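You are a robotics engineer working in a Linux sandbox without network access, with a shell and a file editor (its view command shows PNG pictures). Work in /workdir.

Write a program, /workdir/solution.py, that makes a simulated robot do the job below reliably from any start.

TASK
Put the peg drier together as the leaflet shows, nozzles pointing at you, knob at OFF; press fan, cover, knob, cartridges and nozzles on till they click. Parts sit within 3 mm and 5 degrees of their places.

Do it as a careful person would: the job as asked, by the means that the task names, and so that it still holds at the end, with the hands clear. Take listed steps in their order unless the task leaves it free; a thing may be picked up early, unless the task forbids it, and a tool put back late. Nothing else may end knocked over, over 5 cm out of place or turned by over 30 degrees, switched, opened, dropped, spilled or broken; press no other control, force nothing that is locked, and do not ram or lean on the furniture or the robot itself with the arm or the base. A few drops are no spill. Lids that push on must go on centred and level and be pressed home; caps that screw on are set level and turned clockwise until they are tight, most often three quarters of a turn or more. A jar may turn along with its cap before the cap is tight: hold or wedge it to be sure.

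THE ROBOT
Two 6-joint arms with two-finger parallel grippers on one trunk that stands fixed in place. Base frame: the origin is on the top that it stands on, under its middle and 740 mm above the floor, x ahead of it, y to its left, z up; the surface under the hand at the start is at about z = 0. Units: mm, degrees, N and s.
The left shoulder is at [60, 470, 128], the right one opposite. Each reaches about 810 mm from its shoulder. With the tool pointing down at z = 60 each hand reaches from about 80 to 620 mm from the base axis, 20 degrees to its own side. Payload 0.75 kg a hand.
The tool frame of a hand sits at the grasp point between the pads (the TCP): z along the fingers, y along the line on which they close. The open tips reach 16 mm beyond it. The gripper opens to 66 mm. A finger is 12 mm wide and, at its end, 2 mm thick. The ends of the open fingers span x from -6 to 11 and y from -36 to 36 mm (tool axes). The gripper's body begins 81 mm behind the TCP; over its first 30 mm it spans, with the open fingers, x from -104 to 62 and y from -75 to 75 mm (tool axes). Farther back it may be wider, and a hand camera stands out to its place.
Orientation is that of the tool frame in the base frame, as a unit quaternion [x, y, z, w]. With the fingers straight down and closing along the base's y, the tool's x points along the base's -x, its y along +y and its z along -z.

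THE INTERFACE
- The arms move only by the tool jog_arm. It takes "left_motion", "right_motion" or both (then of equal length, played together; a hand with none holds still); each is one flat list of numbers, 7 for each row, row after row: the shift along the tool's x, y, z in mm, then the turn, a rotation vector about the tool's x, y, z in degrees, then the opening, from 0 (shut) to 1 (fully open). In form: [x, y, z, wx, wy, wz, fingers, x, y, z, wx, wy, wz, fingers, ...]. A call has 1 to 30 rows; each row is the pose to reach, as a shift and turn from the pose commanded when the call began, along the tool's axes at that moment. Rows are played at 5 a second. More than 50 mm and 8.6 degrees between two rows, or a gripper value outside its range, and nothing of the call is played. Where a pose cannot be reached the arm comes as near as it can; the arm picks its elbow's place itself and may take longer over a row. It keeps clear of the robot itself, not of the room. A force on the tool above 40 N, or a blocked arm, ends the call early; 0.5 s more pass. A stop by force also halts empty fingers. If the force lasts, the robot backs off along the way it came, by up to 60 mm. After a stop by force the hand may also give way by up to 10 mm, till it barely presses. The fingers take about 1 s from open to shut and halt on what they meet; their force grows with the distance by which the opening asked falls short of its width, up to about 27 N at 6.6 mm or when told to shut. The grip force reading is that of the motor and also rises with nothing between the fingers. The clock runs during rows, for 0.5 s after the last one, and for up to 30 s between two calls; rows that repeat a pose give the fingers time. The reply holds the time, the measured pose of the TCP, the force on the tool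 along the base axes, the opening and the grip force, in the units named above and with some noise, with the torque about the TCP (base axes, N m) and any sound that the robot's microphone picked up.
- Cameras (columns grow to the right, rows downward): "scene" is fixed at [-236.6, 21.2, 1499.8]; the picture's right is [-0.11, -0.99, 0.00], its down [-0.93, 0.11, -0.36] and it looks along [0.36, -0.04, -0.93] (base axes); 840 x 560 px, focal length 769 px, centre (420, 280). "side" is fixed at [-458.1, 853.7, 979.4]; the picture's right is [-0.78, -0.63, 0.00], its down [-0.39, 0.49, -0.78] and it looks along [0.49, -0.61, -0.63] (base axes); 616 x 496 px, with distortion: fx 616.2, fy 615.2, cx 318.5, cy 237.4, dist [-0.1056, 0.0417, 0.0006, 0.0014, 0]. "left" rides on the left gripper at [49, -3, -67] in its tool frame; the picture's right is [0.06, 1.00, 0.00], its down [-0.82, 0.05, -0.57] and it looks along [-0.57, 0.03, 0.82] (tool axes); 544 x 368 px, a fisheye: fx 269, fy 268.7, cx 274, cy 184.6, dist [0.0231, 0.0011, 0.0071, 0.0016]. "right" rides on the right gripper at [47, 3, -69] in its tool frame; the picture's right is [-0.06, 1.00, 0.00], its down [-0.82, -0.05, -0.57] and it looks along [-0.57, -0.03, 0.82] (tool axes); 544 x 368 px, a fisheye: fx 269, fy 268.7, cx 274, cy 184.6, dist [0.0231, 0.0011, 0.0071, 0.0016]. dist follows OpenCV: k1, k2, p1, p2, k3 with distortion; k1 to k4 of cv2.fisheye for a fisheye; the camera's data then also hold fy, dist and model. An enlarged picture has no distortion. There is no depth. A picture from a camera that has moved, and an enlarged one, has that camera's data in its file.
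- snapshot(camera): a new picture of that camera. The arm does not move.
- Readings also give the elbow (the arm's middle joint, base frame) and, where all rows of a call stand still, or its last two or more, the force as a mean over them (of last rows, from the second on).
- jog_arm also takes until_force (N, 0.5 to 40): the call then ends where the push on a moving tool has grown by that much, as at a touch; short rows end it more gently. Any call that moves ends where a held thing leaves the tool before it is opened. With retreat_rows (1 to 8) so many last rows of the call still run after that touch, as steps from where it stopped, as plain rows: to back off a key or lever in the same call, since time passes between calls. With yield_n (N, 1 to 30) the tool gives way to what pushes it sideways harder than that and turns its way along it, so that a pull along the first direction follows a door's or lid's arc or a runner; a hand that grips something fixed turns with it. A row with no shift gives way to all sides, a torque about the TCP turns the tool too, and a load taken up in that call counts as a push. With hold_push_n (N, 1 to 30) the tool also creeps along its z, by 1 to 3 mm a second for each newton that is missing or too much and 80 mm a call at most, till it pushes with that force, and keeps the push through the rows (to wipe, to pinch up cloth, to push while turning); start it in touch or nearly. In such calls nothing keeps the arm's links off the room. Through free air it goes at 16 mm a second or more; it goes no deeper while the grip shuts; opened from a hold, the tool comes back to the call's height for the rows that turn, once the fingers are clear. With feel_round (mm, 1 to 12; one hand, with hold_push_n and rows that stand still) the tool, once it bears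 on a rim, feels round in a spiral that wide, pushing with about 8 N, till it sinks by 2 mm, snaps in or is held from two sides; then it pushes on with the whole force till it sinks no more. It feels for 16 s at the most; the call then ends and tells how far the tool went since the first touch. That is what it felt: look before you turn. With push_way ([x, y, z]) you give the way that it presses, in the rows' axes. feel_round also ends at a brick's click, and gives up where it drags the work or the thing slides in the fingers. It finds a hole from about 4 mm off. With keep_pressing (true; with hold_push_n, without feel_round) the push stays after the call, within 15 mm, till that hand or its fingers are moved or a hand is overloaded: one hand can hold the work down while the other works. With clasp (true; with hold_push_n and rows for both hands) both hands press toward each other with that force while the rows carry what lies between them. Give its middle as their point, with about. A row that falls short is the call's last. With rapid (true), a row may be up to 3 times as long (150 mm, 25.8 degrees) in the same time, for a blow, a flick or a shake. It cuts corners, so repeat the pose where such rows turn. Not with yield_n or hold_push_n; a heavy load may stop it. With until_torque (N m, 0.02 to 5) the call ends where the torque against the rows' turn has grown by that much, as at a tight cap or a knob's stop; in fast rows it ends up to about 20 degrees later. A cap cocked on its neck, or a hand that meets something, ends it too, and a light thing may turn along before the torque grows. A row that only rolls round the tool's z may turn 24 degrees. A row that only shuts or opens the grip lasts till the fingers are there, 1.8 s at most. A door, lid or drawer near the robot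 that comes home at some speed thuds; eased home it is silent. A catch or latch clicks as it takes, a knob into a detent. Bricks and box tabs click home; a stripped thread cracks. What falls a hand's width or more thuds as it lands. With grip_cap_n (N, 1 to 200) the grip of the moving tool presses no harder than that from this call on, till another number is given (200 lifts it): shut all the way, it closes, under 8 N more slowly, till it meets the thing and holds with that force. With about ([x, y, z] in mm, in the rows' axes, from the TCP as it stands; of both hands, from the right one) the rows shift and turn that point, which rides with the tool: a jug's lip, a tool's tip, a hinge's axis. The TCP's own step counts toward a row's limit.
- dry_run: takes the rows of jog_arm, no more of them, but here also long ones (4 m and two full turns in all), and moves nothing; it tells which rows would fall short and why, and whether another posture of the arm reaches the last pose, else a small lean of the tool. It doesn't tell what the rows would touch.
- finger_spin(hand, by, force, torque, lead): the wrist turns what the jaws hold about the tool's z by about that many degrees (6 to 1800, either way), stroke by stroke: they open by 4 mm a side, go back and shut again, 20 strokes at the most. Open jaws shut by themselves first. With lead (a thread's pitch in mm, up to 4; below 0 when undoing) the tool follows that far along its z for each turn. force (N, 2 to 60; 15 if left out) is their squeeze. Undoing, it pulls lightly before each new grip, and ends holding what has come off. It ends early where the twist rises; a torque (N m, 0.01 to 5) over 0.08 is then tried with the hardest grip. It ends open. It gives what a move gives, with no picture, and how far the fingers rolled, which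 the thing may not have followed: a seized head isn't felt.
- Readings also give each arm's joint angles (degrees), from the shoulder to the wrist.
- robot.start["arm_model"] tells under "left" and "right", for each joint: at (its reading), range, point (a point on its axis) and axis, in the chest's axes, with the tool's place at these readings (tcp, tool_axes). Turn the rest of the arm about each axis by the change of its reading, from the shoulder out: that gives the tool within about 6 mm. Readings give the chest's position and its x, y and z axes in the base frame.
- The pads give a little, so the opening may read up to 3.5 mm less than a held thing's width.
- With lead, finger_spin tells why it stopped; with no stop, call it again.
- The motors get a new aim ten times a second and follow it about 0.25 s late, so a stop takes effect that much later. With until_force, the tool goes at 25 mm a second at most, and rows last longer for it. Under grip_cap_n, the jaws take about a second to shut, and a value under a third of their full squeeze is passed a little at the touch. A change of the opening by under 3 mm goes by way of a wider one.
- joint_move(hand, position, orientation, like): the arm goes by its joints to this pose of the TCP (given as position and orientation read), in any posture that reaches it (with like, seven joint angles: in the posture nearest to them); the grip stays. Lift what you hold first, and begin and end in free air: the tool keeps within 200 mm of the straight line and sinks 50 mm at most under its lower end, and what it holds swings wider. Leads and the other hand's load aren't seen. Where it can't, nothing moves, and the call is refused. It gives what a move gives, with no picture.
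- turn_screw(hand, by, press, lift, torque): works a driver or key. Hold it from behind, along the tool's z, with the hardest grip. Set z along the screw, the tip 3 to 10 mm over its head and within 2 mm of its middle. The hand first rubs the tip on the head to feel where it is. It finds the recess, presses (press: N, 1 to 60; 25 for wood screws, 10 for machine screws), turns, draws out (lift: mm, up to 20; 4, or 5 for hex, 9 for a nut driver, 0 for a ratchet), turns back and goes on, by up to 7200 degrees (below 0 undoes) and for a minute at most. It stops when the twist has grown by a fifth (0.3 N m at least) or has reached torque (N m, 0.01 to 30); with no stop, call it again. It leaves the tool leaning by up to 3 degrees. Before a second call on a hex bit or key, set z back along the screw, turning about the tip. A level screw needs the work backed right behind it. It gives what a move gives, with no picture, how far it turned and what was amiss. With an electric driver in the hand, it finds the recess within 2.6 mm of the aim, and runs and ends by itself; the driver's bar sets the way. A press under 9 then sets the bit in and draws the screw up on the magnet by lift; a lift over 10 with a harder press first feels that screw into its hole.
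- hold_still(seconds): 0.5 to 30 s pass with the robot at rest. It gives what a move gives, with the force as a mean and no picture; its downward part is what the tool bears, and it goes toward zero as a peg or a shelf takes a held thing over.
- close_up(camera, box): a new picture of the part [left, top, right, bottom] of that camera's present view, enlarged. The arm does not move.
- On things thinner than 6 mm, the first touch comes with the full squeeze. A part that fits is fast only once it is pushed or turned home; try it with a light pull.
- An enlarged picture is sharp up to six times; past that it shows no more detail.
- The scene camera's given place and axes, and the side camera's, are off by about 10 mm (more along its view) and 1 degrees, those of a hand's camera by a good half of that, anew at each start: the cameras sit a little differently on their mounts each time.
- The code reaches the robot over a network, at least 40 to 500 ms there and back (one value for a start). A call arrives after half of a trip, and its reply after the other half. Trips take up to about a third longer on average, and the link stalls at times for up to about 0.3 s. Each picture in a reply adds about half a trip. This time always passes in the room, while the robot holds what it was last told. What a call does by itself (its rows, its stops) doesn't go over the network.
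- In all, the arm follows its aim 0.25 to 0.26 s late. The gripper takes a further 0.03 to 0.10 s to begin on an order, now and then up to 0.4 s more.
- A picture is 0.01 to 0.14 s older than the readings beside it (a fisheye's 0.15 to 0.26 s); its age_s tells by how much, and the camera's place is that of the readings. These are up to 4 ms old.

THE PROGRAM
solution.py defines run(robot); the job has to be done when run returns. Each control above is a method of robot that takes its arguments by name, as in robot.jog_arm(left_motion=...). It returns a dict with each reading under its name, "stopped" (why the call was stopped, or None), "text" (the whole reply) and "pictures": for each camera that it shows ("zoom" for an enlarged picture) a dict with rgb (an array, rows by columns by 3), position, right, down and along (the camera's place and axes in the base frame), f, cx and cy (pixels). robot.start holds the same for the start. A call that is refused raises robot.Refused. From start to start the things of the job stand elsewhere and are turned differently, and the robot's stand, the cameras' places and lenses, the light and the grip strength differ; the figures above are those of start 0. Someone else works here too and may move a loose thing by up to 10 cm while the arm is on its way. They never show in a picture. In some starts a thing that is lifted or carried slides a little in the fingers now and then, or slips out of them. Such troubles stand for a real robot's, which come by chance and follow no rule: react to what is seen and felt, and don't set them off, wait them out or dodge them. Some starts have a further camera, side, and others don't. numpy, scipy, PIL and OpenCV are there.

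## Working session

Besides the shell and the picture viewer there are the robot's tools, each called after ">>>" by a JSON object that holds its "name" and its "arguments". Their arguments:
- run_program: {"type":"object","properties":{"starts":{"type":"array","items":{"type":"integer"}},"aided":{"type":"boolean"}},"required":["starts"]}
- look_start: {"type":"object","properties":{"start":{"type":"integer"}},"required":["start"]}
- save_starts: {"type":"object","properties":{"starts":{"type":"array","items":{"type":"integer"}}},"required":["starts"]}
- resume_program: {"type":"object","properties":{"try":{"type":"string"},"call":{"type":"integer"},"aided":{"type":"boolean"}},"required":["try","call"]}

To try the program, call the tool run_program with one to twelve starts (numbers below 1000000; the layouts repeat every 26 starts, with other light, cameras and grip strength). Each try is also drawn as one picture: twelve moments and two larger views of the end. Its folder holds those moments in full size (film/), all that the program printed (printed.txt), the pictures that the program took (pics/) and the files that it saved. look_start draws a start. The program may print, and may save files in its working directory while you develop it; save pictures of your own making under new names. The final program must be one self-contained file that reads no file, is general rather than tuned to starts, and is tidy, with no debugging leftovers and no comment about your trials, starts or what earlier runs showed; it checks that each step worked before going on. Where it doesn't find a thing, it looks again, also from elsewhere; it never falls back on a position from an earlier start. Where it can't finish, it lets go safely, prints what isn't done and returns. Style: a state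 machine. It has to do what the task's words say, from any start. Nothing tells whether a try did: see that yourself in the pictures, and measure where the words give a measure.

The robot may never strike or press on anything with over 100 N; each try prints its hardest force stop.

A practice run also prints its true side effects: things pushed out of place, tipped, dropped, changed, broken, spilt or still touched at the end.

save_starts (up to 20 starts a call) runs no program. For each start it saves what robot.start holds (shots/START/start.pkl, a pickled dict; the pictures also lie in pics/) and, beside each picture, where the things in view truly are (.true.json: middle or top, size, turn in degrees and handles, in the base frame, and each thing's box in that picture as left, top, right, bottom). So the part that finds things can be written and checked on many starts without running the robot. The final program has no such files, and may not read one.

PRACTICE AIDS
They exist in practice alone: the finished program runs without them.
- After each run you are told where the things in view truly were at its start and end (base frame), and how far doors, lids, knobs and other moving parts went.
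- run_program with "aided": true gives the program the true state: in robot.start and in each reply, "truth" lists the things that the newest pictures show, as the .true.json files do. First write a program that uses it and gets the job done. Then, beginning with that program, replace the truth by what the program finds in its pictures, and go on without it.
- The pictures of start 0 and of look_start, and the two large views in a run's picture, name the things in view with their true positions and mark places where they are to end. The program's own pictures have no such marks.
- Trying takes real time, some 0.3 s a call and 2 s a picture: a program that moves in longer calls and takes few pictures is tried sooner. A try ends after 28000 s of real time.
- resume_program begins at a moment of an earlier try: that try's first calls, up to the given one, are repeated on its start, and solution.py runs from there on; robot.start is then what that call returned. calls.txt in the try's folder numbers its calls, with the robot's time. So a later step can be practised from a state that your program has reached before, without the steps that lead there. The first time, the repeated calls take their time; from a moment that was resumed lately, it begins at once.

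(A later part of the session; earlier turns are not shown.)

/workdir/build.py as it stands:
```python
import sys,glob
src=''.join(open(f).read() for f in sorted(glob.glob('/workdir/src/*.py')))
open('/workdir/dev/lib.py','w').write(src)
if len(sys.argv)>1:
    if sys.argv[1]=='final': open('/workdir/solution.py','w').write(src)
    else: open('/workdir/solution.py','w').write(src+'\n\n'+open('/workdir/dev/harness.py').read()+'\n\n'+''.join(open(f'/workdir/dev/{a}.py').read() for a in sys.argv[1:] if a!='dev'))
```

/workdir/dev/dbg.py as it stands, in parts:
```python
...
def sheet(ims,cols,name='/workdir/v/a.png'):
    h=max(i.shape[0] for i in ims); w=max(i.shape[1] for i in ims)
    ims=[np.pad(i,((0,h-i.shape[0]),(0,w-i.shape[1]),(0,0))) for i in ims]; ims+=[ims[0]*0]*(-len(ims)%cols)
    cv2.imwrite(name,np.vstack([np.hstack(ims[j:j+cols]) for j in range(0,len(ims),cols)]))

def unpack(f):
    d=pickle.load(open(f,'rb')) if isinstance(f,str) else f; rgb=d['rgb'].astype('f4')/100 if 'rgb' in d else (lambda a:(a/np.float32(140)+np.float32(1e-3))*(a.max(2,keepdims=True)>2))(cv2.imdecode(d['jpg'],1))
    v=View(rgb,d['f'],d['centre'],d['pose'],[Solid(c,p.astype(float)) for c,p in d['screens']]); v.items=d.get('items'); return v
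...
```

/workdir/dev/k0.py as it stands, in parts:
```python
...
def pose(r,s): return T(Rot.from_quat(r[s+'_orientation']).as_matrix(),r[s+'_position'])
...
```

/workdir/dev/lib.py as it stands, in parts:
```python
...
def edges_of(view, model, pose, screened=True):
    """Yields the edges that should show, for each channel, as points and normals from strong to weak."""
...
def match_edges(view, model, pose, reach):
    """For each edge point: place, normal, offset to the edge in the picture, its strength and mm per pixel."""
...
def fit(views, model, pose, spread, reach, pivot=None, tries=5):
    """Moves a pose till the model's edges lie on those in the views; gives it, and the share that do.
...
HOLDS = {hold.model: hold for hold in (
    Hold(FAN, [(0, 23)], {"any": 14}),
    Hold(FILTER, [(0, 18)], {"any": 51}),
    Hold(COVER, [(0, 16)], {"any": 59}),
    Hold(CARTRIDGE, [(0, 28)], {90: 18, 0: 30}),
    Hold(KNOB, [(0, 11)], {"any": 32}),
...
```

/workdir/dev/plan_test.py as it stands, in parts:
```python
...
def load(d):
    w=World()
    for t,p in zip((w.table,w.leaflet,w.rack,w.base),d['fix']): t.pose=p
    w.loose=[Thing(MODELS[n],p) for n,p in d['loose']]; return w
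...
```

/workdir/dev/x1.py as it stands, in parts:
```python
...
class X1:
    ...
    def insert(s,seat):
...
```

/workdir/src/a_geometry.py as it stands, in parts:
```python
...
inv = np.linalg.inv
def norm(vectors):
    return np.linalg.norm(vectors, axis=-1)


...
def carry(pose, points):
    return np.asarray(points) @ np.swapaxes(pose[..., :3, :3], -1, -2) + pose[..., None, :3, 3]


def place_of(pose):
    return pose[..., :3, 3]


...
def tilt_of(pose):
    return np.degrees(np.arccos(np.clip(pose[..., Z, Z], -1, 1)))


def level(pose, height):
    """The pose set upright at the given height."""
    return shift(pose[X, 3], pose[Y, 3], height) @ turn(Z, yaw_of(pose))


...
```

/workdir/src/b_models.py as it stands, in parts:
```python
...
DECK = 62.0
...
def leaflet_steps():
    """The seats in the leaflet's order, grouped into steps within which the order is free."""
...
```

```bash
cd /workdir; grep -n -A14 "^TURN_BASE" runs/017_start10/log.txt | cut -c1-170 | grep -v "fit " | head -70; python dev/brief.py 017_start0 | cut -c1-200
```

```text
55:TURN_BASE #80 t=203
57-      ease #85 miss [ 0.16 -0.33 -0.45] rot [-0.14 -0.19  0.07] F [ 1. -2.  4.]
58-      ease #86 miss [-1.05 -0.64  1.86] rot [-0.02  0.03  0.1 ] F [ 1. -2.  4.]
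60-      ease #91 miss [-0.35  0.21 -1.4 ] rot [0.07 0.06 0.07] F [-1. -2.  2.]
61-      ease #92 miss [0.1  0.17 1.36] rot [-0.12  0.23  0.11] F [0. 3. 5.]
62-   ! time_s: 233.9 | stops so far: 1, the hardest at 40 N | stopped in row 4 (right hand): the force on the tool passed its limit at 40 N (the readings are from after 
63-  SETBACK stopped in row 4 (right hand): the force on the tool passed its limit at 40 N (the readings are from after the stop); the commanded pose is now the measured 
64-RECOVER #93 t=234
65-   ! time_s: 234.9 | stops so far: 1, the hardest at 40 N
66-   ! time_s: 237.1 | stops so far: 1, the hardest at 40 N
67-   ! time_s: 238.1 | stops so far: 1, the hardest at 40 N
68-   ! time_s: 240.3 | stops so far: 1, the hardest at 40 N
69-SURVEY #97 t=240
--
78:TURN_BASE #105 t=256
79-   ! time_s: 275.9 | stops so far: 1, the hardest at 40 N
80-   ! time_s: 282.5 | stops so far: 1, the hardest at 40 N
81-   ! time_s: 283.9 | stops so far: 1, the hardest at 40 N
83-   ! time_s: 287.4 | stops so far: 1, the hardest at 40 N
84-   ! time_s: 288.3 | stops so far: 1, the hardest at 40 N
85-      ease #112 miss [-0.7  -0.49 -1.06] rot [0.06 0.23 0.31] F [ 2. -2.  4.]
86-   ! time_s: 289.9 | stops so far: 1, the hardest at 40 N
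87-      ease #113 miss [-0.26 -0.53  0.84] rot [0.06 0.12 0.3 ] F [ 1. -2.  4.]
88-   ! time_s: 291.1 | stops so far: 1, the hardest at 40 N
89-   ! time_s: 298.0 | stops so far: 1, the hardest at 40 N
91-   ! time_s: 300.4 | stops so far: 1, the hardest at 40 N
92-   ! time_s: 301.6 | stops so far: 1, the hardest at 40 N
--
112:TURN_BASE #133 t=328
113-   ! time_s: 348.6 | stops so far: 2, the hardest at 40 N
114-   ! time_s: 355.4 | stops so far: 2, the hardest at 40 N
116-   ! time_s: 357.8 | stops so far: 2, the hardest at 40 N
117-   ! time_s: 358.8 | stops so far: 2, the hardest at 40 N
118-      ease #138 miss [ 0.15  0.66 -3.03] rot [-0.17 -0.44  0.04] F [ 13. -19.   1.]
119-   ! time_s: 359.9 | stops so far: 2, the hardest at 40 N
120-      ease #139 miss [ 0.14  0.56 -4.43] rot [-0.17 -0.44  0.04] F [ 13. -18.   1.]
121-   ! time_s: 360.9 | stops so far: 2, the hardest at 40 N
122-      ease #140 miss [ 0.16  0.64 -4.33] rot [-0.09 -0.36  0.04] F [ 12. -16.   2.]
123-   ! time_s: 361.9 | stops so far: 2, the hardest at 40 N
124-      ease #141 miss [ 0.07  0.83 -5.92] rot [-0.01 -0.28 -0.13] F [ 16. -21.   1.]
125-   ! time_s: 363.1 | stops so far: 2, the hardest at 40 N
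126-      ease #142 miss [1.22 0.18 2.29] rot [ 0.15  0.05 -0.2 ] F [  9. -13.   0.]
--
155:TURN_BASE #165 t=406
156-   ! time_s: 424.5 | stops so far: 3, the hardest at 40 N
157-   ! time_s: 430.9 | stops so far: 3, the hardest at 40 N
159-   ! time_s: 433.4 | stops so far: 3, the hardest at 40 N
160-   ! time_s: 434.4 | stops so far: 3, the hardest at 40 N
161-      ease #170 miss [-0.66 -0.64  0.37] rot [-0.17  0.42 -0.02] F [-0. -1.  4.]
162-   ! time_s: 436.0 | stops so far: 3, the hardest at 40 N
163-      ease #171 miss [0.25 0.46 0.36] rot [-0.09  0.07 -0.22] F [ 1. -1.  5.]
164-   ! time_s: 437.2 | stops so far: 3, the hardest at 40 N
165-   ! time_s: 443.9 | stops so far: 3, the hardest at 40 N
167-   ! time_s: 446.3 | stops so far: 3, the hardest at 40 N
168-   ! time_s: 447.5 | stops so far: 3, the hardest at 40 N
169-      ease #176 miss [-0.74  0.54 -0.53] rot [-0.24 -0.02 -0.08] F [-0. -1.  4.]
## 017_start0
 SURV#46
#57 L fan L25 H0 [ 0 45 -20] h84 h85 b93 E,x7 P.......<snap> b92 c00
#88 L filt L25 H300 [ 0 45 -7] h92 b92 E,x40 h93 b92 E,x14 P....... b75 c86 !!the filter does not sit in its place #171 SURV#173
#184 R filt L12 H60 [ 0 45 -7] h87 b91 E,,, P. b83 c80
#204 R cove L12 H225 [ 0 45 0] h98 b96 E,x7 P.<snap>. b93 c99
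#232 L cart L-12 H270 [-581 -45 0 ] h86 b87 E,,,,, P<snap>. b80 c99
#260 R cart L25 H90 [581 -45 0 ] h86 b92 E,x14 P...<snap>. b90 c99
#299 R knob L0 H45 [ 0 -52 0] h90 b94 E,x6<snap>, P b91 c97
#325 L tray L12 H270 [-120 0 0] h88 b99 E,x20 P.. b98 c96
#364 L tray L0 H270 table h98
#383 R tray L12 H270 [120 0 0] h92 b99 E,x33 h92 b99 E,x48 h91 b99 E,x14 P.. b95 c96
#510 L tube L-25 H285 [-120 50 -20] h94 b99 E,x7 P... b86 c86 !!the tube does not sit in its place #540 SURV#542
#552 L tube L25 H75 [-120 50 -20] h99 b99 E,x7 P... b84 c99
#583 R tube L-35 H60 [-120 -50 -20] h92 b99 E,x11 P....... h94 b95 E,x7 P... b99 c88
#636 R tube L-12 H75 [120 50 -20] h90 b99 E,x7 P........ h90 b99 E,x12 P........ h89 b99 E,x17 P........ !!the tube does not go home #718 SURV#720 h88
#739 R tube L12 H300 [120 50 -20] h96 b97 E,x42 h97 b98 E,,,, P........ h93 b87 E,,,,, P.... b88 c97
#829 R tube L-25 H0 [120 -50 -20] h95 b99 E,x7 P.... b85 c98 !!the tube does not sit in its place #861 SURV#863
#873 R tube L0 H180 [120 -50 -20] h90 b99 E,x7 P... b83 c81
#899 R nozz L-12 H240 table h87
#916 L nozz L-25 H75 [-120 50 125] h92 b99 u97 E,x7 P<snap>. b99 c97
#942 R nozz L-25 H105 [120 50 125] h82 h82 b98 u99 E,,,,, P.<snap>. b89 c95
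#967 R nozz L-12 H240 table h84 h84
#987 L nozz L-12 H75 [-120 -50 125] h94 b94 u91 E,x7 P.<snap>. b97 c99
#1013 R nozz L12 H285 [120 -50 125] h93 b99 u69 E,x25 h93 b99 u98 E,,, P.<snap>. b84 c99
```

```bash
cd /workdir; grep -A1 "^#9[0-3] " runs/017_start10/texts.txt | cut -c1-420; sed -n 69,78p runs/017_start10/log.txt | cut -c1-200; grep -n "base \[" runs/017_start10/log.txt | cut -c1-150 | head; grep "SETBACK" runs/017_start10/log.txt | cut -c1-130 | head -20
```

```text
#90 jog_arm {'right_motion': (3, [-3.716, 2.918, 28.165, -0.022, -0.559, 0.42, 0.0])}
time_s: 229.6
#91 jog_arm {'right_motion': (2, [0.526, -1.584, 6.162, -0.031, 0.06, 0.554, 0.0])}
time_s: 231.0
#92 jog_arm {'right_motion': (3, [-1.249, 1.033, 14.451, -0.046, -0.049, 0.047, 0.0])}
time_s: 232.4
#93 jog_arm {'left_motion': (4, [10.224, -50.368, -3.991, 0.338, 0.359, -1.505, 0.0]), 'right_motion': (4, [-50.391, -13.778, -3.191, 0.214, -0.027, -0.326, 0.0])}
time_s: 233.9 | stops so far: 1, the hardest at 40 N | stopped in row 4 (right hand): the force on the tool passed its limit at 40 N (the readings are from after the stop); the commanded pose is now the measured one
SURVEY #97 t=240
   ! time_s: 246.5 | stops so far: 1, the hardest at 40 N
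   ! time_s: 248.2 | stops so far: 1, the hardest at 40 N
   ! time_s: 255.1 | stops so far: 1, the hardest at 40 N
    missing [] base [269.59 -32.76  62.  ] 179.3
    truth-goal [2.41 1.76 0.  ] yaw 0.7 tilt 0
SEARCH #105 t=256
PLAN #105 t=256
  == left cover [499. 270.  12.] tilt 0 lean 0 head 345.0 cost 1.9 table [500. 270.   0.] cpu 1.4
TURN_BASE #105 t=256
18:    missing [] base [269.24 -47.41  62.  ] 178.8
73:    missing [] base [269.59 -32.76  62.  ] 179.3
107:    missing [] base [269.52 -29.66  62.  ] 179.6
150:    missing [] base [280.63  18.93  62.  ] -133.4
184:    missing [] base [309.73   4.9   62.  ] -95.3
303:    missing [] base [309.73   4.9   62.  ] -95.3
641:    missing [] base [309.73   4.9   62.  ] -95.3
789:    missing [] base [309.73   4.9   62.  ] -95.3
923:    missing [] base [309.73   4.9   62.  ] -95.3
1194:    missing [] base [319.74  -6.25  62.  ] -97.3
  SETBACK stopped in row 4 (right hand): the force on the tool passed its limit at 40 N (the readings are from after the stop); th
  SETBACK stopped in row 3 (right hand): the force on the tool passed its limit at 40 N (the readings are from after the stop); th
  SETBACK stopped in row 3 (right hand): the arm was blocked (hand on something outside); the commanded pose is now the measured o
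  SETBACK stopped in row 3 (right hand): the force on the tool passed its limit at 40 N (the readings are from after the stop); th
  SETBACK the filter does not sit in its place #251
  SETBACK the base is not where it was #437
  SETBACK the base is not where it was #522
  SETBACK the tube does not sit in its place #598
  SETBACK the tube does not go home #737
  SETBACK stopped in row 6 (right hand): the force on the tool passed its limit at 43 N (the readings are from after the stop); th
  SETBACK the tube does not show in the hand #786
  SETBACK the tube does not show in the hand #796
  SETBACK the tube does not show in the hand #805
  SETBACK the tube does not show in the hand #815
  SETBACK the tube does not show in the hand #827
  SETBACK the tube is not where it was #844
  SETBACK stopped in row 12 (right hand): the force on the tool passed its limit at 46 N (the readings are from after the stop); t
  SETBACK the tube is not where it was #892
  SETBACK the tube does not sit in its place #980
  SETBACK no tube can be brought to its place #1012
```

```bash
cd /workdir; python - <<'E'
import json,glob
for n in range(26):
    f=glob.glob(f'shots/{n}/pics/*scene*.true.json')
    if not f: continue
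    t=json.load(open(f[0])); t=t if isinstance(t,list) else t.get('things',t)
    for o in t:
        if 'base' in o['name']: print(n,o['centre'],o['yaw'],end=' | ')
E
ls dev dev/worlds; cat dev/fake.py dev/plan_test.py
```

```text
0 [405.0, -47.0, 38.0] -96.0 | 1 [407.0, -17.0, 38.0] 83.0 | 2 [402.0, -58.0, 38.0] -97.0 | 3 [407.0, -32.0, 38.0] -93.0 | 4 [241.0, 7.0, 38.0] -6.0 | 5 [268.0, -17.0, 38.0] -91.0 | 6 [354.0, 24.0, 38.0] -86.0 | 7 [312.0, 4.0, 38.0] -92.0 | 8 [361.0, 0.0, 38.0] -88.0 | 9 [296.0, -106.0, 38.0] -174.0 | 10 [272.0, -45.0, 38.0] 179.0 | 11 [423.0, -64.0, 38.0] -90.0 | 12 [391.0, -33.0, 38.0] -92.0 | 13 [345.0, 34.0, 38.0] -88.0 | 14 [196.0, -26.0, 38.0] -99.0 | 15 [401.0, -48.0, 38.0] -85.0 | 16 [395.0, -8.0, 38.0] -88.0 | 17 [329.0, -16.0, 38.0] 4.0 | 18 [390.0, 31.0, 38.0] 103.0 | 19 [344.0, 8.0, 38.0] -93.0 | 20 [328.0, -65.0, 38.0] -178.0 | 21 [223.0, -6.0, 38.0] -91.0 | 22 [284.0, -40.0, 38.0] -90.0 | 23 [359.0, -48.0, 38.0] -90.0 | 24 [325.0, 79.0, 38.0] -1.0 | 25 [419.0, -42.0, 38.0] -91.0 | dev:
__pycache__
brief.py
cal.pkl
calls.py
dbg.py
ed.py
fake.py
fitstat.py
harness.py
id1.py
id2.py
id3.py
id4.py
id5.py
id6.py
id7.py
id8.py
id9.py
k0.py
lib.py
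m1.py
m2.py
m3.py
m4.py
m5.py
m6.py
m7.py
m8.py
m9.py
p1.py
p2.py
p3.py
p4.py
pecks.py
plan_test.py
sh.py
t1.pkl
t1.py
t10.py
t11.py
t12.py
t13.py
t2.py
t3.py
t4.py
t5.py
t6.py
t7.py
t8.py
t9.py
v0.py
worlds
x1.py
x2.py
x3.py
x4.py
x5.py

dev/worlds:
10.pkl
11.pkl
14.pkl
16.pkl
17.pkl
18.pkl
2.pkl
23.pkl
24.pkl
25.pkl
5.pkl
9.pkl
"""a crude stand-in robot to shake out errors before a real try (kinematics only, blank pictures, surveyed world from dev/worlds)"""
import sys,pickle,json,os,numpy as np
sys.path.insert(0,'/workdir'); import solution as S
from scipy.spatial.transform import Rotation
class R:
    class Refused(Exception): pass
    def __init__(s,n):
        s.start=pickle.load(open(f'/workdir/shots/{n}/start.pkl','rb'))
        s.a={h:S.Arm(s,h) for h in S.SHOULDERS}; s.p={h:s.a[h].reading for h in s.a}; s.c=dict(s.p); s.o={h:66 for h in s.a}; s.t=0
    def rep(s,text=''):
        r=dict(stopped=None,text=text,time_s=s.t)
        for h in s.p: r.update({h+"_joint angles":[0],h+"_ft_torque":[0,0,0],h+"_gripper_force":0}); r.update({h+'_position':list(s.p[h][:3,3]),h+'_orientation':list(Rotation.from_matrix(s.p[h][:3,:3]).as_quat()),h+'_opening':s.o[h],h+'_ft_force':[0,0,0]})
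        return r
    def to(s,h,P):
        s.c[h]=P; f=s.a[h].nominal; q=S.solve(f,s.p[h]); c=S.solve(f,P)-S.SAG; q=np.clip(q,c-S.FRICTION,c+S.FRICTION); s.p[h]=S.links(f,q)[2]; assert np.isfinite(q).all()
    def jog_arm(s,**k):
        J=S.JOB
        for h in s.p:
            if h+'_motion' in k:
                m=np.array(k[h+'_motion']).reshape(-1,7); P=S.pose_of(np.vstack([np.zeros(6),m[:,:6]])); d=S.motion_of(S.inv(P[:-1])@P[1:])
                assert len(m)<=30 and S.norm(d[:,:3]).max()<50 and S.norm(d[:,3:]).max()<8.6,d
                for Q in s.c[h]@P[1:]: s.to(h,Q)
                s.o[h]=m[-1,6]*66 or (S.HOLDS[J.move.thing.model].widths[J.move.choice[1]]-1.5 if J.state!='turn_base' and J.move.arm and J.move.arm.side==h else 0); s.t+=.5+.2*len(m)
        return s.rep('snap' if J.state=='press' and J.move.seat.clicks and J.height()<1 else '')
    def joint_move(s,hand,position,orientation,like=None):
        P=S.shift(*position); P[:3,:3]=Rotation.from_quat(orientation).as_matrix(); s.to(hand,P); s.t+=.8; return s.rep()
    def close_up(s,camera,box):
        s.t+=1
        if camera=='scene': return dict(text='',pictures=dict(zoom=s.start['pictures']['scene']))
        C=s.p[camera]@s.a[camera].bracket
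        return dict(text='',pictures=dict(zoom=dict(rgb=np.full((544,544,3),100,'u1'),f=400,cx=272,cy=272,position=C[:3,3],right=C[:3,0],down=C[:3,1],along=C[:3,2])))
if __name__=='__main__':
    os.makedirs('/tmp/fake',exist_ok=True); os.chdir('/tmp/fake'); n=int(sys.argv[1]); d=pickle.load(open(f'/workdir/dev/worlds/{n%26}.pkl','rb')); M={m.name:m for m in S.HOLDS}
    S.fit=lambda v,m,p,*a,**k:(p,1.0); S.search=lambda v,m,ps,r,b=():[ps[len(ps)//2]]; S.save_view=lambda *a:None; S.likeness=lambda *a:1; S.find_base=lambda v:d['fix'][3]
    def ff(w,v): w.table.pose,w.leaflet.pose,w.rack.pose=d['fix'][:3]
    def fp(w,v):
        if not w.loose and not w.seated: w.loose=[S.Thing(M[k],p) for k,p in d['loose']]
    S.World.find_fixtures=ff; S.World.find_parts=fp; S.World.review=lambda w,v:None; S.World.explanations=lambda *a:[]
    r=R(n); S.run(r)
"""plays the planner through on surveyed worlds (no robot)"""
import sys,os,time; sys.path.insert(0,'/workdir/dev')
from dbg import *
import lib
MODELS={m.name:m for m in HOLDS}
class A(Arm):
    def __init__(s,side):
        s.side=side; s.nominal=s.foot=shift(*SHOULDERS[side]); s.mount=np.eye(4); s.offsets=np.zeros(6); s.opening=66; s.held=None; s.reading=links(s.foot,STOWED)[2]
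def dump(w): return dict(fix=[t.pose for t in (w.table,w.leaflet,w.rack,w.base)],loose=[(t.model.name,t.pose) for t in w.loose])
def load(d):
    w=World()
    for t,p in zip((w.table,w.leaflet,w.rack,w.base),d['fix']): t.pose=p
    w.loose=[Thing(MODELS[n],p) for n,p in d['loose']]; return w
def world(n):
    f=f'/workdir/dev/worlds/{n%26}.pkl'
    if not os.path.exists(f):
        v=unpack(f'/workdir/runs/016_start{n}/fits/016_scene1.pkl'); c=pickle.load(open(f'/workdir/runs/016_start{n}/cal.pkl','rb'))
        tb=[t for t in c['truth'] if 'base' in t['name']][0]; T=shift(*tb['centre'][:2],DECK)@turn(Z,tb['yaw']); v.pose=T@inv(find_base(v))@v.pose
        w=World(); w.base.pose=T; w.find_fixtures(v); w.find_parts(v); pickle.dump(dump(w),open(f,'wb'))
    return load(pickle.load(open(f,'rb')))
def tag(m): h=HOLDS[m.thing.model]; return f"{m.arm.side[0].upper()}{m.thing.model.name[:3]}{'' if m.thing.upright else '*'}({h.leans[m.choice[0],0]:.0f}){m.cost:.0f}"+('' if m.seat else f"->{m.goal[0,3]:.0f},{m.goal[1,3]:.0f}{'*'*int(tilt_of(m.goal)>10)}")
if __name__=='__main__':
  for n in map(int,sys.argv[1:]):
    w=world(n); t0=time.time(); p=Planner(w,[A('left'),A('right')]); log=[]
    try:
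      for k in range(50):
        if abs(wrap(yaw_of(w.base.pose)-FACING))>20:
            m,s=p.next_for_base()
            if s: w.base.pose=s[0][-1]; log.append(f'TURN{place_of(w.base.pose)[:2].round(0)}{yaw_of(w.base.pose):.0f}'); continue
        else:
            step=next((s for s in w.steps if not all(x.filled for x in s)),None)
            if not step: break
            m=p.next_move(step)
            if m is NO_MOVE: log.append('STUCK '+step[0].model.name); break
        log.append(tag(m))
        if m.seat: m.seat.filled=True; w.loose.remove(m.thing)
        else: m.thing.pose=m.goal
    except Setback as e: log.append(str(e).upper())
    print(n,len(log),f'{time.time()-t0:.0f}s',' '.join(log),flush=True)
```

```bash
cd /workdir; export OMP_NUM_THREADS=1; cat dev/dbg.py | head -40; for s in 2 3 10; do echo "#### $s"; python dev/brief.py 017_start$s | grep -v -E " (fan|filt|cove|cart|knob) " | cut -c1-230; grep "missing" runs/017_start$s/log.txt | tail -2; ls runs/017_start$s/fits/*survey.pkl | tail -1; done
```

```text
from lib import *
import pickle
np.set_printoptions(linewidth=200,suppress=True,precision=2)
def draw(view,items,k=1,crop=False,text=''):
    im=(view.rgb*150).clip(0,255).astype('u1')[...,::-1].copy(); allp=[]
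    if k!=1: im=cv2.resize(im,None,fx=k,fy=k,interpolation=cv2.INTER_CUBIC)
    for model,pose in items:
        m=match_edges(view,model,pose,1.0)
        for r in m:
            p=(view.pixels(r[:3])+.5)*k-.5; good=abs(r[6])<np.hypot(.5,r[8]) and r[7]>.3; allp.append(p)
            cv2.circle(im,(int(p[0]*16),int(p[1]*16)),16,(0,255,0) if good else (0,0,255),-1,cv2.LINE_AA,4)
    if crop and allp:
        a=np.array(allp); c=(a.min(0)+a.max(0))/2; h=(a.max(0)-a.min(0)).max()*.6+5
        im=cv2.warpAffine(im,np.array([[1,0,h-c[0]],[0,1,h-c[1]]])*crop/(2*h),(crop,crop),flags=cv2.INTER_LINEAR)
    if text: cv2.putText(im,text,(4,16),0,.5,(0,255,255),1,cv2.LINE_AA)
    return im
def sheet(ims,cols,name='/workdir/v/a.png'):
    h=max(i.shape[0] for i in ims); w=max(i.shape[1] for i in ims)
    ims=[np.pad(i,((0,h-i.shape[0]),(0,w-i.shape[1]),(0,0))) for i in ims]; ims+=[ims[0]*0]*(-len(ims)%cols)
    cv2.imwrite(name,np.vstack([np.hstack(ims[j:j+cols]) for j in range(0,len(ims),cols)]))

def unpack(f):
    d=pickle.load(open(f,'rb')) if isinstance(f,str) else f; rgb=d['rgb'].astype('f4')/100 if 'rgb' in d else (lambda a:(a/np.float32(140)+np.float32(1e-3))*(a.max(2,keepdims=True)>2))(cv2.imdecode(d['jpg'],1))
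    v=View(rgb,d['f'],d['centre'],d['pose'],[Solid(c,p.astype(float)) for c,p in d['screens']]); v.items=d.get('items'); return v
def image(v): return (v.rgb*150).clip(0,255).astype('u1')[...,::-1].copy()
def runfile(n,name):
    import glob; return sorted(glob.glob(f'/workdir/runs/*_start{n}/fits/*_{name}.pkl'))
#### 2
## 017_start2
 SURV#46
#366 L tray L12 H270 [-120 0 0] h99 b99 E,x41 h99 b98 E,,, P. b94 c99
#432 L tray L0 H270 table h97
#451 R tray L12 H270 [120 0 0] h98 b99 E,x42 h99 b99 E,x14 P. b94 c96
#531 R tube L-35 H330 [-120 50 -20] h99 b00 b50 E,x42 h97 b82 E,x58 h98 b00 b28 !!the base is not where it was #653 SURV#656 h95
#676 L tube L-25 H75 [-120 50 -20] h94 b26 b44 !!the base is not where it was #687 SURV#690 h81 h80
#709 L tube L25 H255 [-120 50 -20] h60 h91 b90 E,x35 h41 h63 b35 b52 E,x7 P....... h60 h69 b26 b99 E,x82 !!the tube does not go home #864 SURV#866 h59 h69
#888 L tube L25 H255 [-120 50 -20] h95 b98 E,x38 h97 b99 E,x7 P........ h93 b99 E,x80 !!the tube does not go home #1043 SURV#1045 h65 h88 !!the tube is not where it was #1064 SURV#1066
#1076 R tube L-35 H315 [-120 50 -20] h92 b99 E,x7 P.. b99 c89
#1102 R tube L-35 H300 [-120 -50 -20] h92 b00 b00 !!the base is not where it was #1112 SURV#1114 h90
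#1134 L tube L-25 H90 [-120 -50 -20] h89 b99 E,,,,, P........ h90 b99 E,x7 P........ h91 b99 E,x14 P........ !!the tube does not go home #1210 SURV#1212 h87
#1231 L tube L12 H270 [-120 -50 -20] h97 b99 E,,, P... b99 c94 EXAM#1256
#1260 R tube L35 H180 [120 50 -20] h91 b99 E,,, P... b86 c97 !!the tube does not sit in its place #1283 SURV#1285
#1296 R tube L-12 H45 [120 50 -20] h95 b95 E,x7 P... b99 c99 !!the tube does not sit in its place #1323 SURV#1325
#1335 R tube L-12 H315 [120 50 -20] h96 b99 E,x7 P... b74 b74 c96 EXAM#1361
#1365 R tube L75 H180 table h88
#1381 R tube L-12 H345 [120 -50 -20] h97 b95 E,x7 P........ h98 b92 E,x7 P... b55 b84 c26 !!the tube does not sit in its place #1430 SURV#1432
#1442 R tube L12 H210 [120 -50 -20] h95 b96 E,x38 h33 h73 b86 E,x42 P..... b89 c38 !!the tube does not sit in its place #1549 SURV#1551
#1562 R tube L0 H315 [120 -50 -20] !!the tube is not where it was #1564 SURV#1566 !!no tube can be brought to its place #1579 SURV#1581 !!no tube can be brought to its place #1593 SURV#1595 !!no tube can be brought to its place #1
    missing ['tube'] base [401.41 -47.04  62.  ] -96.8
    missing [] base [401.41 -47.04  62.  ] -96.8
runs/017_start2/fits/1636_survey.pkl
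#### 3
## 017_start3
 SURV#44
#262 L tray L12 H270 [-120 0 0] h99 b99 E,x38 h99 b99 E,x62 h99 b99 E,x14 P. b99 c97
#404 L tray L0 H270 table h88
#423 R tray L12 H270 [120 0 0] h94 b99 E,x7 P. b95 c92
#451 L tube L-25 H240 [-120 50 -20] h95 b99 E,x10 P........ h92 b99 E,x7 P........ h94 b99 E,x7 P........ !!the tube does not go home #521 SURV#523 h82 h83
#539 L tube L25 H60 [-120 50 -20] h90 b92 E,x41 h87 b94 E,x7 P... b99 c98 !!the tube does not sit in its place #612 SURV#614
#622 L tube L25 H135 [-120 50 -20] h98 b99 E,,, P... b88 c99
#651 R tube L-12 H0 [120 50 -20] h92 b99 E,x7 P........ h91 b99 E,,, P........ h86 b99 E,x60 P...... !!the tube does not go home #765 SURV#767 h70 h70 !!the tube is not where it was #784 SURV#786
#793 R tube L12 H165 [120 50 -20] h98 b97 E,x40 h99 b87 E,x52 h28 h65 b78 E,x84 !!the tube does not go home #994 SURV#996 h68 h93
#1020 R tube L-25 H0 [120 50 -20] h95 b99 E,x21 P... b99 c85 EXAM#1063
#1067 L tube L-48 H345 table h92
#1083 L tube L-12 H285 [-120 -50 -20] h98 b97 E,x7 P... b67 b50 c99 !!the tube does not sit in its place #1109 SURV#1111
#1118 L tube L12 H135 [-120 -50 -20] h95 b99 E,x7 P... b99 c99 EXAM#1147 !!no tube can be brought to its place #1151 SURV#1153 !!no tube can be brought to its place #1160 SURV#1162 !!no tube can be brought to its place #1168 SURV#
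    missing [] base [405.83 -28.84  62.  ] -92.3
    missing [] base [405.83 -28.84  62.  ] -92.3
runs/017_start3/fits/1192_survey.pkl
#### 10
## 017_start10
 SURV#41
#47 L tray L0 H270 table h97
#407 L tray L0 H270 table h97
#426 R tray L12 H90 [120 0 0] h97 b00 b21 !!the base is not where it was #437 SURV#439 h98
#455 R tray L12 H90 [120 0 0] h92 b99 E,x7 P. b99 c98
#481 L tray L12 H270 [-120 0 0] h99 b99 E,x7 P. b97 c99
#507 R tube L-35 H60 [-120 50 -20] h99 b00 b41 !!the base is not where it was #522 SURV#524 h86
#539 L tube L-35 H285 [-120 50 -20] h97 b99 E,x7 P.... b99 c98
#568 R tube L-12 H105 [120 50 -20] h95 b99 E,x7 P... b84 c96 !!the tube does not sit in its place #598 SURV#600
#605 R tube L-12 H300 [120 50 -20] h92 b99 E,x7 P...... h76 h93 b99 E,x7 P...... h71 h74 b99 E,x84 !!the tube does not go home #737 SURV#740 h71 h88
#754 R tube L12 H120 [120 50 -20] h93 b99 E,, !!stopped in row 6 (right hand): the force on the to SURV#776 h25 h45 !!the tube does not show in the hand #786 SURV#788 h33 h45 !!the tube does not show in the hand #796 SURV#798 h29 
#851 R tube L-25 H30 [120 50 -20] h95 b99 E,x7 !!stopped in row 12 (right hand): the force on the t SURV#877 h51 h81 !!the tube is not where it was #892 SURV#894
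#899 R tube L12 H270 [120 50 -20]
#901 R tube L12 H270 [120 50 -20] h99 b99 E,x7 P... b99 c93 EXAM#927
#931 R tube L-90 H15 table h97
#948 R tube L-12 H15 [120 -50 -20] h97 b99 E,x11 P.... b99 c98 !!the tube does not sit in its place #980 SURV#982
#987 R tube L-12 H285 [120 -50 -20] h97 b99 E,,,,, P.... b99 c99 !!no tube can be brought to its place #1012 SURV#1014 !!no tube can be brought to its place #1019 SURV#1021 !!no tube can be brought to its place #1027 SURV#1029 !!n
    missing [] base [325.22  -0.58  62.  ] -94.6
    missing [] base [325.22  -0.58  62.  ] -94.6
runs/017_start10/fits/1033_survey.pkl
```

```bash
cd /workdir; export OMP_NUM_THREADS=1; awk '/^APPROACH #451/,/^ENTER #49/' runs/017_start3/log.txt | grep -v "stops so" | cut -c1-150 | head -42; python - <<'E'
import sys; sys.path.insert(0,'/workdir/dev')
from dbg import *
ims=[]
for s,n in ((2,1636),(3,1192),(10,1033)):
    v=unpack(f'runs/017_start{s}/fits/{n}_survey.pkl'); print(s,[(k,place_of(p).round(0),tilt_of(p).round(0)) for k,p in v.items if k in('tube','nozzle')])
    im=cv2.imread(f'runs/017_start{s}/fits/{n}_survey.jpg'); ims.append(cv2.resize(im[150:1100,550:],None,fx=.48,fy=.48,interpolation=cv2.INTER_AREA))
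sheet(ims,3)
E
```

```text
APPROACH #451 t=741
    fit 0453_sight_tube a=0.82 [-3.55  2.37 -0.73  0.24 -0.01 -0.  ]
    fit 0453_sight_tube a=0.82 [ 0.35  0.49 -0.73  0.24 -0.01 -0.  ]
PICK #453 t=747
      ease #455 miss [ 0.36 -0.38 -0.89] rot [0.   0.1  0.17] F [ 0. -1.  4.]
      ease #456 miss [0.28 0.52 1.38] rot [-0.16 -0.1   0.11] F [ 1. -1.  5.]
    opening 28.4
LINE_UP #458 t=758
    fit 0460_measure_held_tube a=0.95 [ 1.07 -1.05 -1.    0.02  0.34 -0.17]
    fit 0461_measure_base_base a=1.00 [-0.26 -2.34 -1.84 -0.32  0.05 -0.09]
ENTER #462 t=766
      ease #463 miss [-1.    0.41 -4.01] rot [ 0.08  0.47 -0.02] h 35.0 off [-1.    0.41] F [ 13. -11.   3.]
      ease #464 miss [-0.08  0.07 -1.07] rot [0.1  0.2  0.02] h 29.9 off [-0.08  0.07] F [ 14. -12.   4.]
      ease #465 miss [0.39 0.17 3.73] rot [-0.04 -0.39 -0.  ] h 24.7 off [0.39 0.17] F [ 9. -8.  3.]
      ease #466 miss [ 0.44 -0.34 -1.54] rot [ 0.02 -0.    0.04] h 37.5 off [-0.16 -0.64] F [-10.  10.  -6.]
      ease #467 miss [-0.52  0.63 -1.98] rot [-0.02  0.24 -0.05] h 29.0 off [-1.12  0.33] F [-0.  1.  3.]
      ease #468 miss [-0.62  0.89 -2.29] rot [0.05 0.35 0.04] h 28.7 off [-1.22  0.59] F [-3.  4.  1.]
      ease #469 miss [-0.01  0.83 -2.48] rot [-0.02  0.24 -0.05] h 28.5 off [-0.61  0.53] F [-5.  4.  2.]
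      ease #470 miss [ 0.29  0.84 -2.68] rot [-0.02  0.24 -0.05] h 28.3 off [-0.31  0.54] F [-3.  3.  1.]
      ease #471 miss [ 0.29  0.84 -2.78] rot [-0.02  0.24 -0.05] h 28.2 off [-0.31  0.54] F [ 2. -1.  4.]
      ease #472 miss [1.06 0.9  2.34] rot [-0.1   0.15 -0.19] h 23.3 off [0.46 0.6 ] F [2. 0. 5.]
PRESS #472 t=776
      press(3,) #473 miss [-2.86  2.92 -6.11] rot [-0.03  0.88 -0.14] h 10.2 off [-2.39  3.52] F [ 3. -3.  4.]
      press(3,) #474 miss [ 0.01 -0.03 -0.1 ] rot [-0.1   0.15 -0.18] h 3.1 off [-2.39  3.49] F [ 7. -6. 12.]
      press(3,) #475 miss [ 0.83 -0.85  2.99] rot [-0.13 -0.23 -0.13] h 3.0 off [-1.56  2.65] F [ 7. -7. 14.]
      press(9,) #476 miss [-0.1   0.2   3.09] rot [-0.13 -0.23 -0.13] h 3.1 off [-1.65  2.85] F [ 3. -3. 15.]
      press(15,) #477 miss [-0.53  0.82  3.06] rot [-0.18 -0.08 -0.12] h 3.1 off [-2.18  3.67] F [-3.  2. 15.]
      press(21,) #478 miss [-0.31 -0.01  3.05] rot [-0.04 -0.02 -0.15] h 3.1 off [-2.5   3.66] F [10. -9. 27.]
      press(27,) #479 miss [-0.52  0.61  2.94] rot [ 0.    0.08 -0.16] h 2.9 off [-3.02  4.27] F [ 12. -11.  30.]
      press(-10,) #480 miss [ 3.14 -4.37  4.87] rot [ 0.13 -0.83 -0.04] h 7.8 off [ 0.13 -0.1 ] F [ 1. -1. -7.]
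LINE_UP #481 t=794
    fit 0483_measure_held_tube a=0.92 [-0.34 -0.02 -0.34 -0.28  1.51 -0.12]
    fit 0484_measure_base_base a=1.00 [-0.1  -2.43 -1.66 -0.34  0.05 -0.08]
ENTER #485 t=800
      ease #486 miss [-0.74  1.82 -2.54] rot [-0.06  0.37 -0.24] h 36.5 off [-0.74  1.82] F [ 1. -0.  3.]
      ease #487 miss [ 0.49 -0.62 -0.11] rot [-0.09  0.16  0.03] h 30.9 off [ 0.49 -0.62] F [1. 0. 4.]
      ease #488 miss [ 0.19  0.57 -4.24] rot [-0.22  0.36  0.17] h 26.8 off [0.19 0.57] F [ 7. -8.  0.]
      ease #489 miss [ 0.41  0.75 -3.94] rot [0.11 0.33 0.08] h 27.1 off [0.41 0.75] F [ 10. -10.  -0.]
      ease #490 miss [ 0.51  0.69 -3.62] rot [ 0.05  0.22 -0.01] h 27.4 off [0.51 0.69] F [11. -9. -1.]
      ease #491 miss [ 0.19  0.68 -3.43] rot [ 0.19  0.28 -0.05] h 27.6 off [0.19 0.68] F [ 10. -10.  -1.]
      ease #492 miss [-0.26  1.07 -2.11] rot [ 0.14  0.18 -0.03] h 18.9 off [-0.26  1.07] F [ 13. -11.   2.]
PRESS #492 t=807
2 [('nozzle', array([ 400., -416.,    8.]), np.float64(0.0)), ('nozzle', array([ 378., -336.,    8.]), np.float64(0.0)), ('nozzle', array([ 379., -276.,    8.]), np.float64(0.0)), ('nozzle', array([ 239., -539.,    0.]), np.float64(0.0)), ('tube', array([515.,  19.,  75.]), np.float64(113.0))]Traceback (most recent call last):
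  File "<stdin>", line 6, in <module>
cv2.error: OpenCV(4.12.0) /io/opencv/modules/imgproc/src/resize.cpp:4208: error: (-215:Assertion failed) !ssize.empty() in function 'resize'
```

```bash
cd /workdir; export OMP_NUM_THREADS=1; python - <<'E'
import sys,glob; sys.path.insert(0,'/workdir/dev')
from dbg import *
ims=[]
for s,n in ((2,1636),(3,1192),(10,1033)):
    fs=[f for f in sorted(glob.glob(f'runs/017_start{s}/fits/*_survey.jpg')) if cv2.imread(f).shape[0]>700]
    v=unpack(fs[-1][:-3]+'pkl'); print(s,fs[-1],[(k,place_of(p).round(0).tolist(),int(tilt_of(p))) for k,p in v.items if k in('tube','nozzle')])
    im=cv2.imread(fs[-1]); ims.append(cv2.resize(im[100:1150,650:],None,fx=.45,fy=.45,interpolation=cv2.INTER_AREA))
sheet(ims,3)
E
```

```text
2 runs/017_start2/fits/1634_survey.jpg [('nozzle', [400.0, -416.0, 8.0], 0), ('nozzle', [378.0, -336.0, 8.0], 0), ('nozzle', [379.0, -276.0, 8.0], 0), ('nozzle', [239.0, -539.0, 0.0], 0)]
3 runs/017_start3/fits/1192_survey.jpg [('tube', [317.0, -173.0, 7.0], 82), ('nozzle', [380.0, -307.0, 8.0], 0), ('nozzle', [382.0, -246.0, 8.0], 0), ('nozzle', [378.0, -366.0, 8.0], 0), ('nozzle', [377.0, -426.0, 8.0], 0)]
10 runs/017_start10/fits/1033_survey.jpg [('nozzle', [365.0, -331.0, 8.0], 0), ('nozzle', [301.0, -567.0, 19.0], 90), ('nozzle', [293.0, -226.0, 0.0], 0), ('nozzle', [306.0, -428.0, 17.0], 88), ('tube', [601.0, -520.0, 22.0], 92)]
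```

View /workdir/v/a.png

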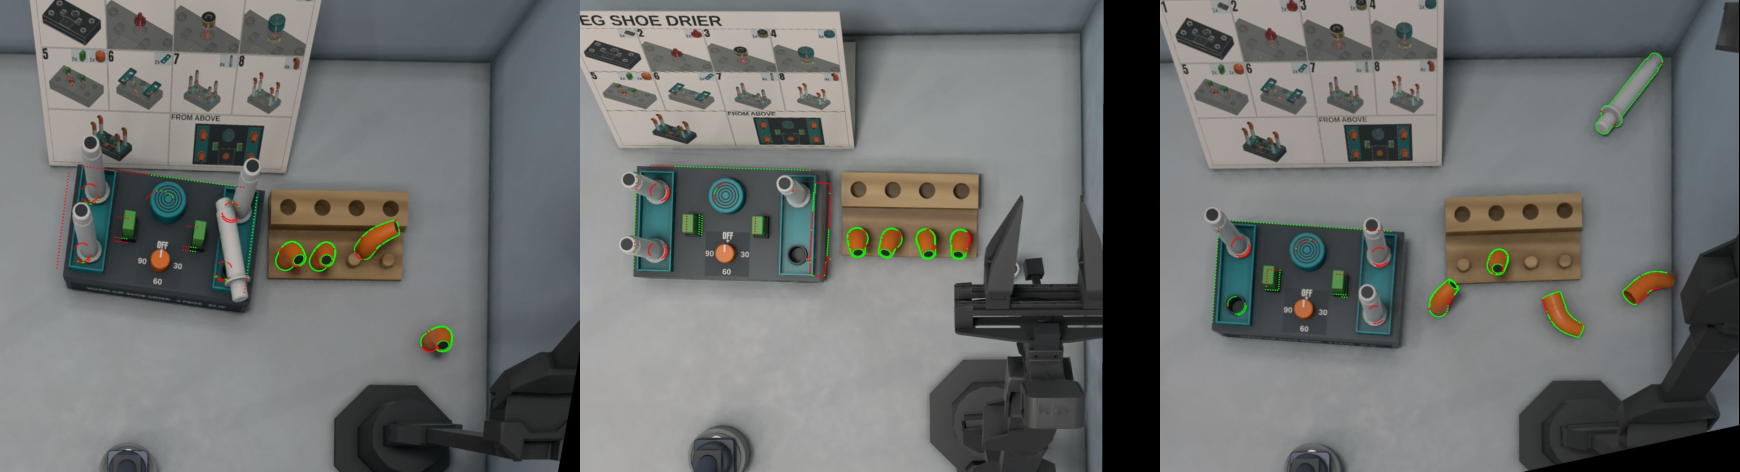

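```bash
cd /workdir; for s in 0 2 3 10; do awk '/^CHECK/{c=1} /^[A-Z]/{if($1!="CHECK")c=0} c&&/fit .*_check_/{f=$2" "$3; $1="";$2="";$3=""; g=$0} c&&/truth-goal/{print f,g,"|",$0}' runs/017_start$s/log.txt | grep -E "tube|nozz|knob|filt" | sed 's/  */ /g; s/_check_/ /' | cut -c1-140; done; grep -h "measure_base_base a=\(0.9\|1\)" runs/017_start*/log.txt | sed 's/.*\[//; s/\]//' | awk '{n++; for(i=1;i<=6;i++){s[i]+=$i;q[i]+=$i*$i}} END{for(i=1;i<=6;i++) printf "%.2f+-%.2f ", s[i]/n, sqrt(q[i]/n-(s[i]/n)^2); print n}'
```

```text
0171 filter a=0.86 [-1.09 -2.23 1.78 -8.57 3.53 0.69] | truth-goal [-4.38 0.17 2.5 ] yaw 160.5 tilt 13
0204 filter a=0.80 [-0.26 0.21 0.28 0.53 0.92 -0.48] | truth-goal [-4.44 0.85 -0.02] yaw 161.6 tilt 0
0324 knob a=0.97 [-0.07 -0.32 5.39 1.7 -1.94 0.08] | truth-goal [-4.25 -0.31 0.71] yaw -0.5 tilt 0
0540 tube a=0.86 [-0.04 0.68 3.33 -0.11 -0.35 0.26] | truth-goal [-5.12 -0.52 0.92] yaw 82.5 tilt 0
0581 tube a=0.99 [ 0.34 -0.14 2.29 -0.22 0.08 -0.13] | truth-goal [-5.19 0.82 1.02] yaw 82.3 tilt 0
0636 tube a=0.88 [ 0.09 0.53 -0.21 -1.51 0.91 -1.1 ] | truth-goal [-5.21 -0.26 2.83] yaw 9.2 tilt 0
0829 tube a=0.97 [-0.11 -0.23 1.8 0.34 -0.26 0.22] | truth-goal [-2.5 2.78 -6.53] yaw -24.6 tilt 0
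0861 tube a=0.98 [-0.3 -0.07 3.45 0.12 -0.73 1.34] | truth-goal [-3.44 2.47 0.89] yaw 65.5 tilt 0
0899 tube a=0.81 [-0.07 0.04 2.32 -0.08 0.19 0.45] | truth-goal [-3.33 -0.92 0.68] yaw 64.4 tilt 0
0941 nozzle a=0.97 [-0.53 -1.02 2.55 -0.03 -0.02 -0.93] | truth-goal [-4.48 0.17 -0.98] yaw -0.5 tilt 0
1012 nozzle a=1.00 [ 0.91 -0.15 3.21 -0.02 -0.33 0.41] | truth-goal [-4.56 -0.53 -0.91] yaw 0.5 tilt 0
1065 nozzle a=0.99 [-0.16 -0.77 1.45 -0.64 -0.38 -0.78] | truth-goal [-3.04 -0.07 -1.3 ] yaw -0.5 tilt 0
0179 filter a=0.95 [-0.62 -0.01 -0.92 0.24 -0.21 -1.33] | truth-goal [-0.31 2.16 -0.7 ] yaw -60.6 tilt 2
0364 knob a=0.98 [ 0.12 0.2 4.22 -1.4 -0.21 0.71] | truth-goal [0.61 0.38 0.44] yaw 0.4 tilt 0
1102 tube a=0.89 [-0.21 -0.33 -1.41 0.74 1.03 -0.82] | truth-goal [0.52 0.75 0.71] yaw -24.6 tilt 0
1255 tube a=0.94 [-0.08 -0.17 1.44 0.04 0.13 -0.98] | truth-goal [0.3 1.29 0.92] yaw 97.3 tilt 0
1283 tube a=0.97 [ 0.14 0.15 2.66 0.07 -0.4 0.3 ] | truth-goal [ 1.94 0.57 -0.42] yaw -15.5 tilt 0
1323 tube a=0.99 [-0.42 0.72 3.08 0.05 -0.35 -0.19] | truth-goal [2.69 0.3 1.32] yaw -17.4 tilt 0
1361 tube a=0.96 [-0.19 -0.14 2.37 -0.55 -0.18 0.96] | truth-goal [1. 0.2 1.67] yaw -15.6 tilt 0
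1430 tube a=0.26 [ -0.03 0.05 -11.06 -2.64 -0.16 0.18] | truth-goal [1.42 1.27 1.24] yaw 83.4 tilt 0
1549 tube a=0.38 [ 0.11 -0.27 -20.11 2.81 0.93 0.86] | truth-goal [ 24.82 -6. -25.1 ] yaw 122.3 tilt 89
0116 filter a=0.98 [ 0.18 0.26 -2.16 2.3 0.52 0.13] | truth-goal [-3.81 3.15 -0.08] yaw 28.2 tilt 0
0261 knob a=0.96 [ 0.42 0.04 5.18 0.99 2.16 -1.49] | truth-goal [-4.06 2.62 0.44] yaw 0.2 tilt 0
0612 tube a=0.98 [-0.22 0.01 3.39 -0.24 -0.03 0.31] | truth-goal [-6.55 1.25 -3.96] yaw -154.8 tilt 0
0649 tube a=1.00 [ 0.36 0. 1.63 -0.2 -0.09 1.82] | truth-goal [-4.3 2.6 0.72] yaw -155.8 tilt 0
1061 tube a=0.85 [-0.11 -3.2 1.06 0.46 0.61 -0.67] | truth-goal [-4.08 -1.86 0.61] yaw -100.7 tilt 0
1109 tube a=1.00 [ 0.2 0.49 3.92 -0.55 0.03 1.99] | truth-goal [-4.66 1.94 1. ] yaw 48.3 tilt 0
1145 tube a=1.00 [ 0.26 0.06 0.7 0.02 -0.19 -1.02] | truth-goal [-4.42 1.48 0.71] yaw 45.2 tilt 0
0251 filter a=0.79 [ 0.09 -0.25 -3.93 0.19 -0.01 1.56] | truth-goal [2.93 3.19 0.03] yaw -65.7 tilt 0
0282 filter a=0.81 [ 1.19 0.32 -1.19 -0.35 -1.62 -0.29] | truth-goal [ 2.9 1.67 -0.02] yaw -67.8 tilt 0
0406 knob a=0.98 [ 0.31 -0.02 5.68 1.77 1.43 -1.89] | truth-goal [2.19 1.85 1.24] yaw 0.3 tilt 0
0567 tube a=0.98 [-0.19 0.95 1.71 -0.42 -0.16 0.53] | truth-goal [3.55 3.56 2.13] yaw 97.8 tilt 0
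0598 tube a=0.96 [ 0.34 -0.02 3.15 0.34 -0.02 1.02] | truth-goal [3.8 1.93 1.73] yaw -114.9 tilt 0
0927 tube a=0.93 [ 0.02 -0. 0.17 0.03 -0.23 -0.09] | truth-goal [3.25 2.94 0.62] yaw -124.3 tilt 0
0980 tube a=0.98 [ 0.2 -0.16 2.72 0.1 -0.27 1.86] | truth-goal [3.32 3.15 0.75] yaw -165.3 tilt 0
1012 tube a=0.99 [-0.24 -0.14 2.4 -0.36 -0.05 1.24] | truth-goal [3.24 1.24 0.87] yaw -168.3 tilt 0
-0.01+-1.18 0.01+-1.84 -0.21+-1.19 -0.01+-0.22 -0.04+-0.13 0.02+-0.60 138
```

```bash
cd /workdir; export OMP_NUM_THREADS=1; cat > dev/resid.py <<'E'
"""mean edge residual (+ = edge lies further along the normal) by model height/radius, with z and tilt held at the known seat"""
import sys,glob,re; sys.path.insert(0,'/workdir/dev')
from dbg import *
from collections import defaultdict
M={m.name:m for m in HOLDS}; seatz={s.model.name:s.pose[2,3]+DECK for st in leaflet_steps() for s in st}
for name in sys.argv[2:]:
    model=M[name]; G=defaultdict(list); zs=[]
    for f in sorted(glob.glob(f'/workdir/runs/{sys.argv[1]}_start*/fits/*_check_{name}.pkl')):
        v=unpack(f); p=v.items[0][1]
        if abs(p[2,3]-seatz[name])>7: continue
        g=level(p,seatz[name]); mid=carry(p,[model.middle])[0]
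        q,a=fit([v],model,g,[4,4,.05,1 if name in('tube','nozzle') else .1,1 if name in('tube','nozzle') else .1,3 if model.period else .1],3,g,5)
        if a<.4: continue
        zs.append(a)
        for ch,pts,nr in edges_of(v,model,q): pass
        m=match_edges(v,model,q,1.5); m=m[m[:,7]>.4]; loc=carry(inv(q),m[:,:3]); d=defaultdict(list)
        out=np.sign(((m[:,3:6]@q[:3,:3])[:,:2]*loc[:,:2]).sum(1))
        for l,r,o in zip(loc,m,out): d[(int(round(l[2]/4)*4) if model.height<50 else int(round(l[2]/10)*10),round(float(norm(l[:2]))) if model.period==0 or name=='knob' else 0)].append(r[6]*o)
        for k,x in d.items():
            if len(x)>=3: G[k].append(np.median(x))
    print(name,len(zs),np.round(np.mean(zs),2),' '.join(f'z{k[0]}r{k[1]}:{np.mean(x):+.2f}±{np.std(x):.2f}({len(x)})' for k,x in sorted(G.items()) if len(x)>=2))
E
python build.py dev; python dev/resid.py 017 tube knob cover filter cartridge tray nozzle
```

```text
tube 21 0.93 z50r15:+0.51±0.43(3) z60r15:+0.13±0.14(6) z70r15:+0.19±0.28(10) z80r15:+0.02±0.05(13) z90r15:+0.07±0.19(14) z100r15:+0.08±0.18(16) z110r15:+0.06±0.09(17) z120r15:+0.06±0.10(17) z130r15:+0.05±0.13(17) z140r15:+0.03±0.10(21) z150r13:-0.04±0.28(4) z150r15:+0.04±0.06(12) z160r9:+0.10±0.06(21) z160r11:-0.34±0.52(6) z160r13:+0.11±0.08(20)
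knob 4 0.6 z0r16:+0.12±0.13(4) z4r16:+0.08±0.07(2) z8r16:+0.13±0.12(4) z12r16:+0.60±0.26(4) z20r2:-0.17±0.13(4) z20r5:+0.00±0.03(4) z20r8:+0.01±0.04(4) z20r11:-0.02±0.04(4) z20r15:+0.67±0.27(4)
cover 4 0.96 z24r6:-0.04±0.02(4) z24r8:-0.05±0.02(4) z24r11:-0.01±0.03(4) z24r13:-0.01±0.03(4) z24r16:+0.03±0.04(4) z24r18:+0.03±0.05(4) z24r21:+0.07±0.06(4) z24r23:+0.06±0.07(4) z24r29:+0.30±0.14(4)
filter 6 0.84 z24r11:-0.10±0.48(6) z24r25:-0.02±0.16(6) z24r26:+0.23±0.38(6) z28r11:-0.21±0.27(3) z28r25:+0.08±0.29(5) z28r26:-0.09±0.13(4)
cartridge 8 0.86 z16r0:+0.24±0.03(3) z20r0:+0.29±0.10(3) z24r0:+0.26±0.06(3) z28r0:+0.31±0.08(4) z32r0:+0.30±0.06(3) z36r0:+0.26±0.12(3) z40r0:+0.13±0.07(8)
tray 8 0.82 z0r0:+0.11±0.41(6) z4r0:+0.41±0.54(6) z16r0:+0.24±0.08(8)
nozzle 4 0.9 z0r0:+0.02±0.02(3) z10r0:+0.02±0.10(3) z20r0:+0.01±0.17(3) z30r0:-0.02±0.12(4) z40r0:+0.04±0.19(4) z50r0:+0.09±0.10(4) z60r0:+0.10±0.09(4) z70r0:+0.17±0.15(4) z80r0:-0.11±0.08(4)
```

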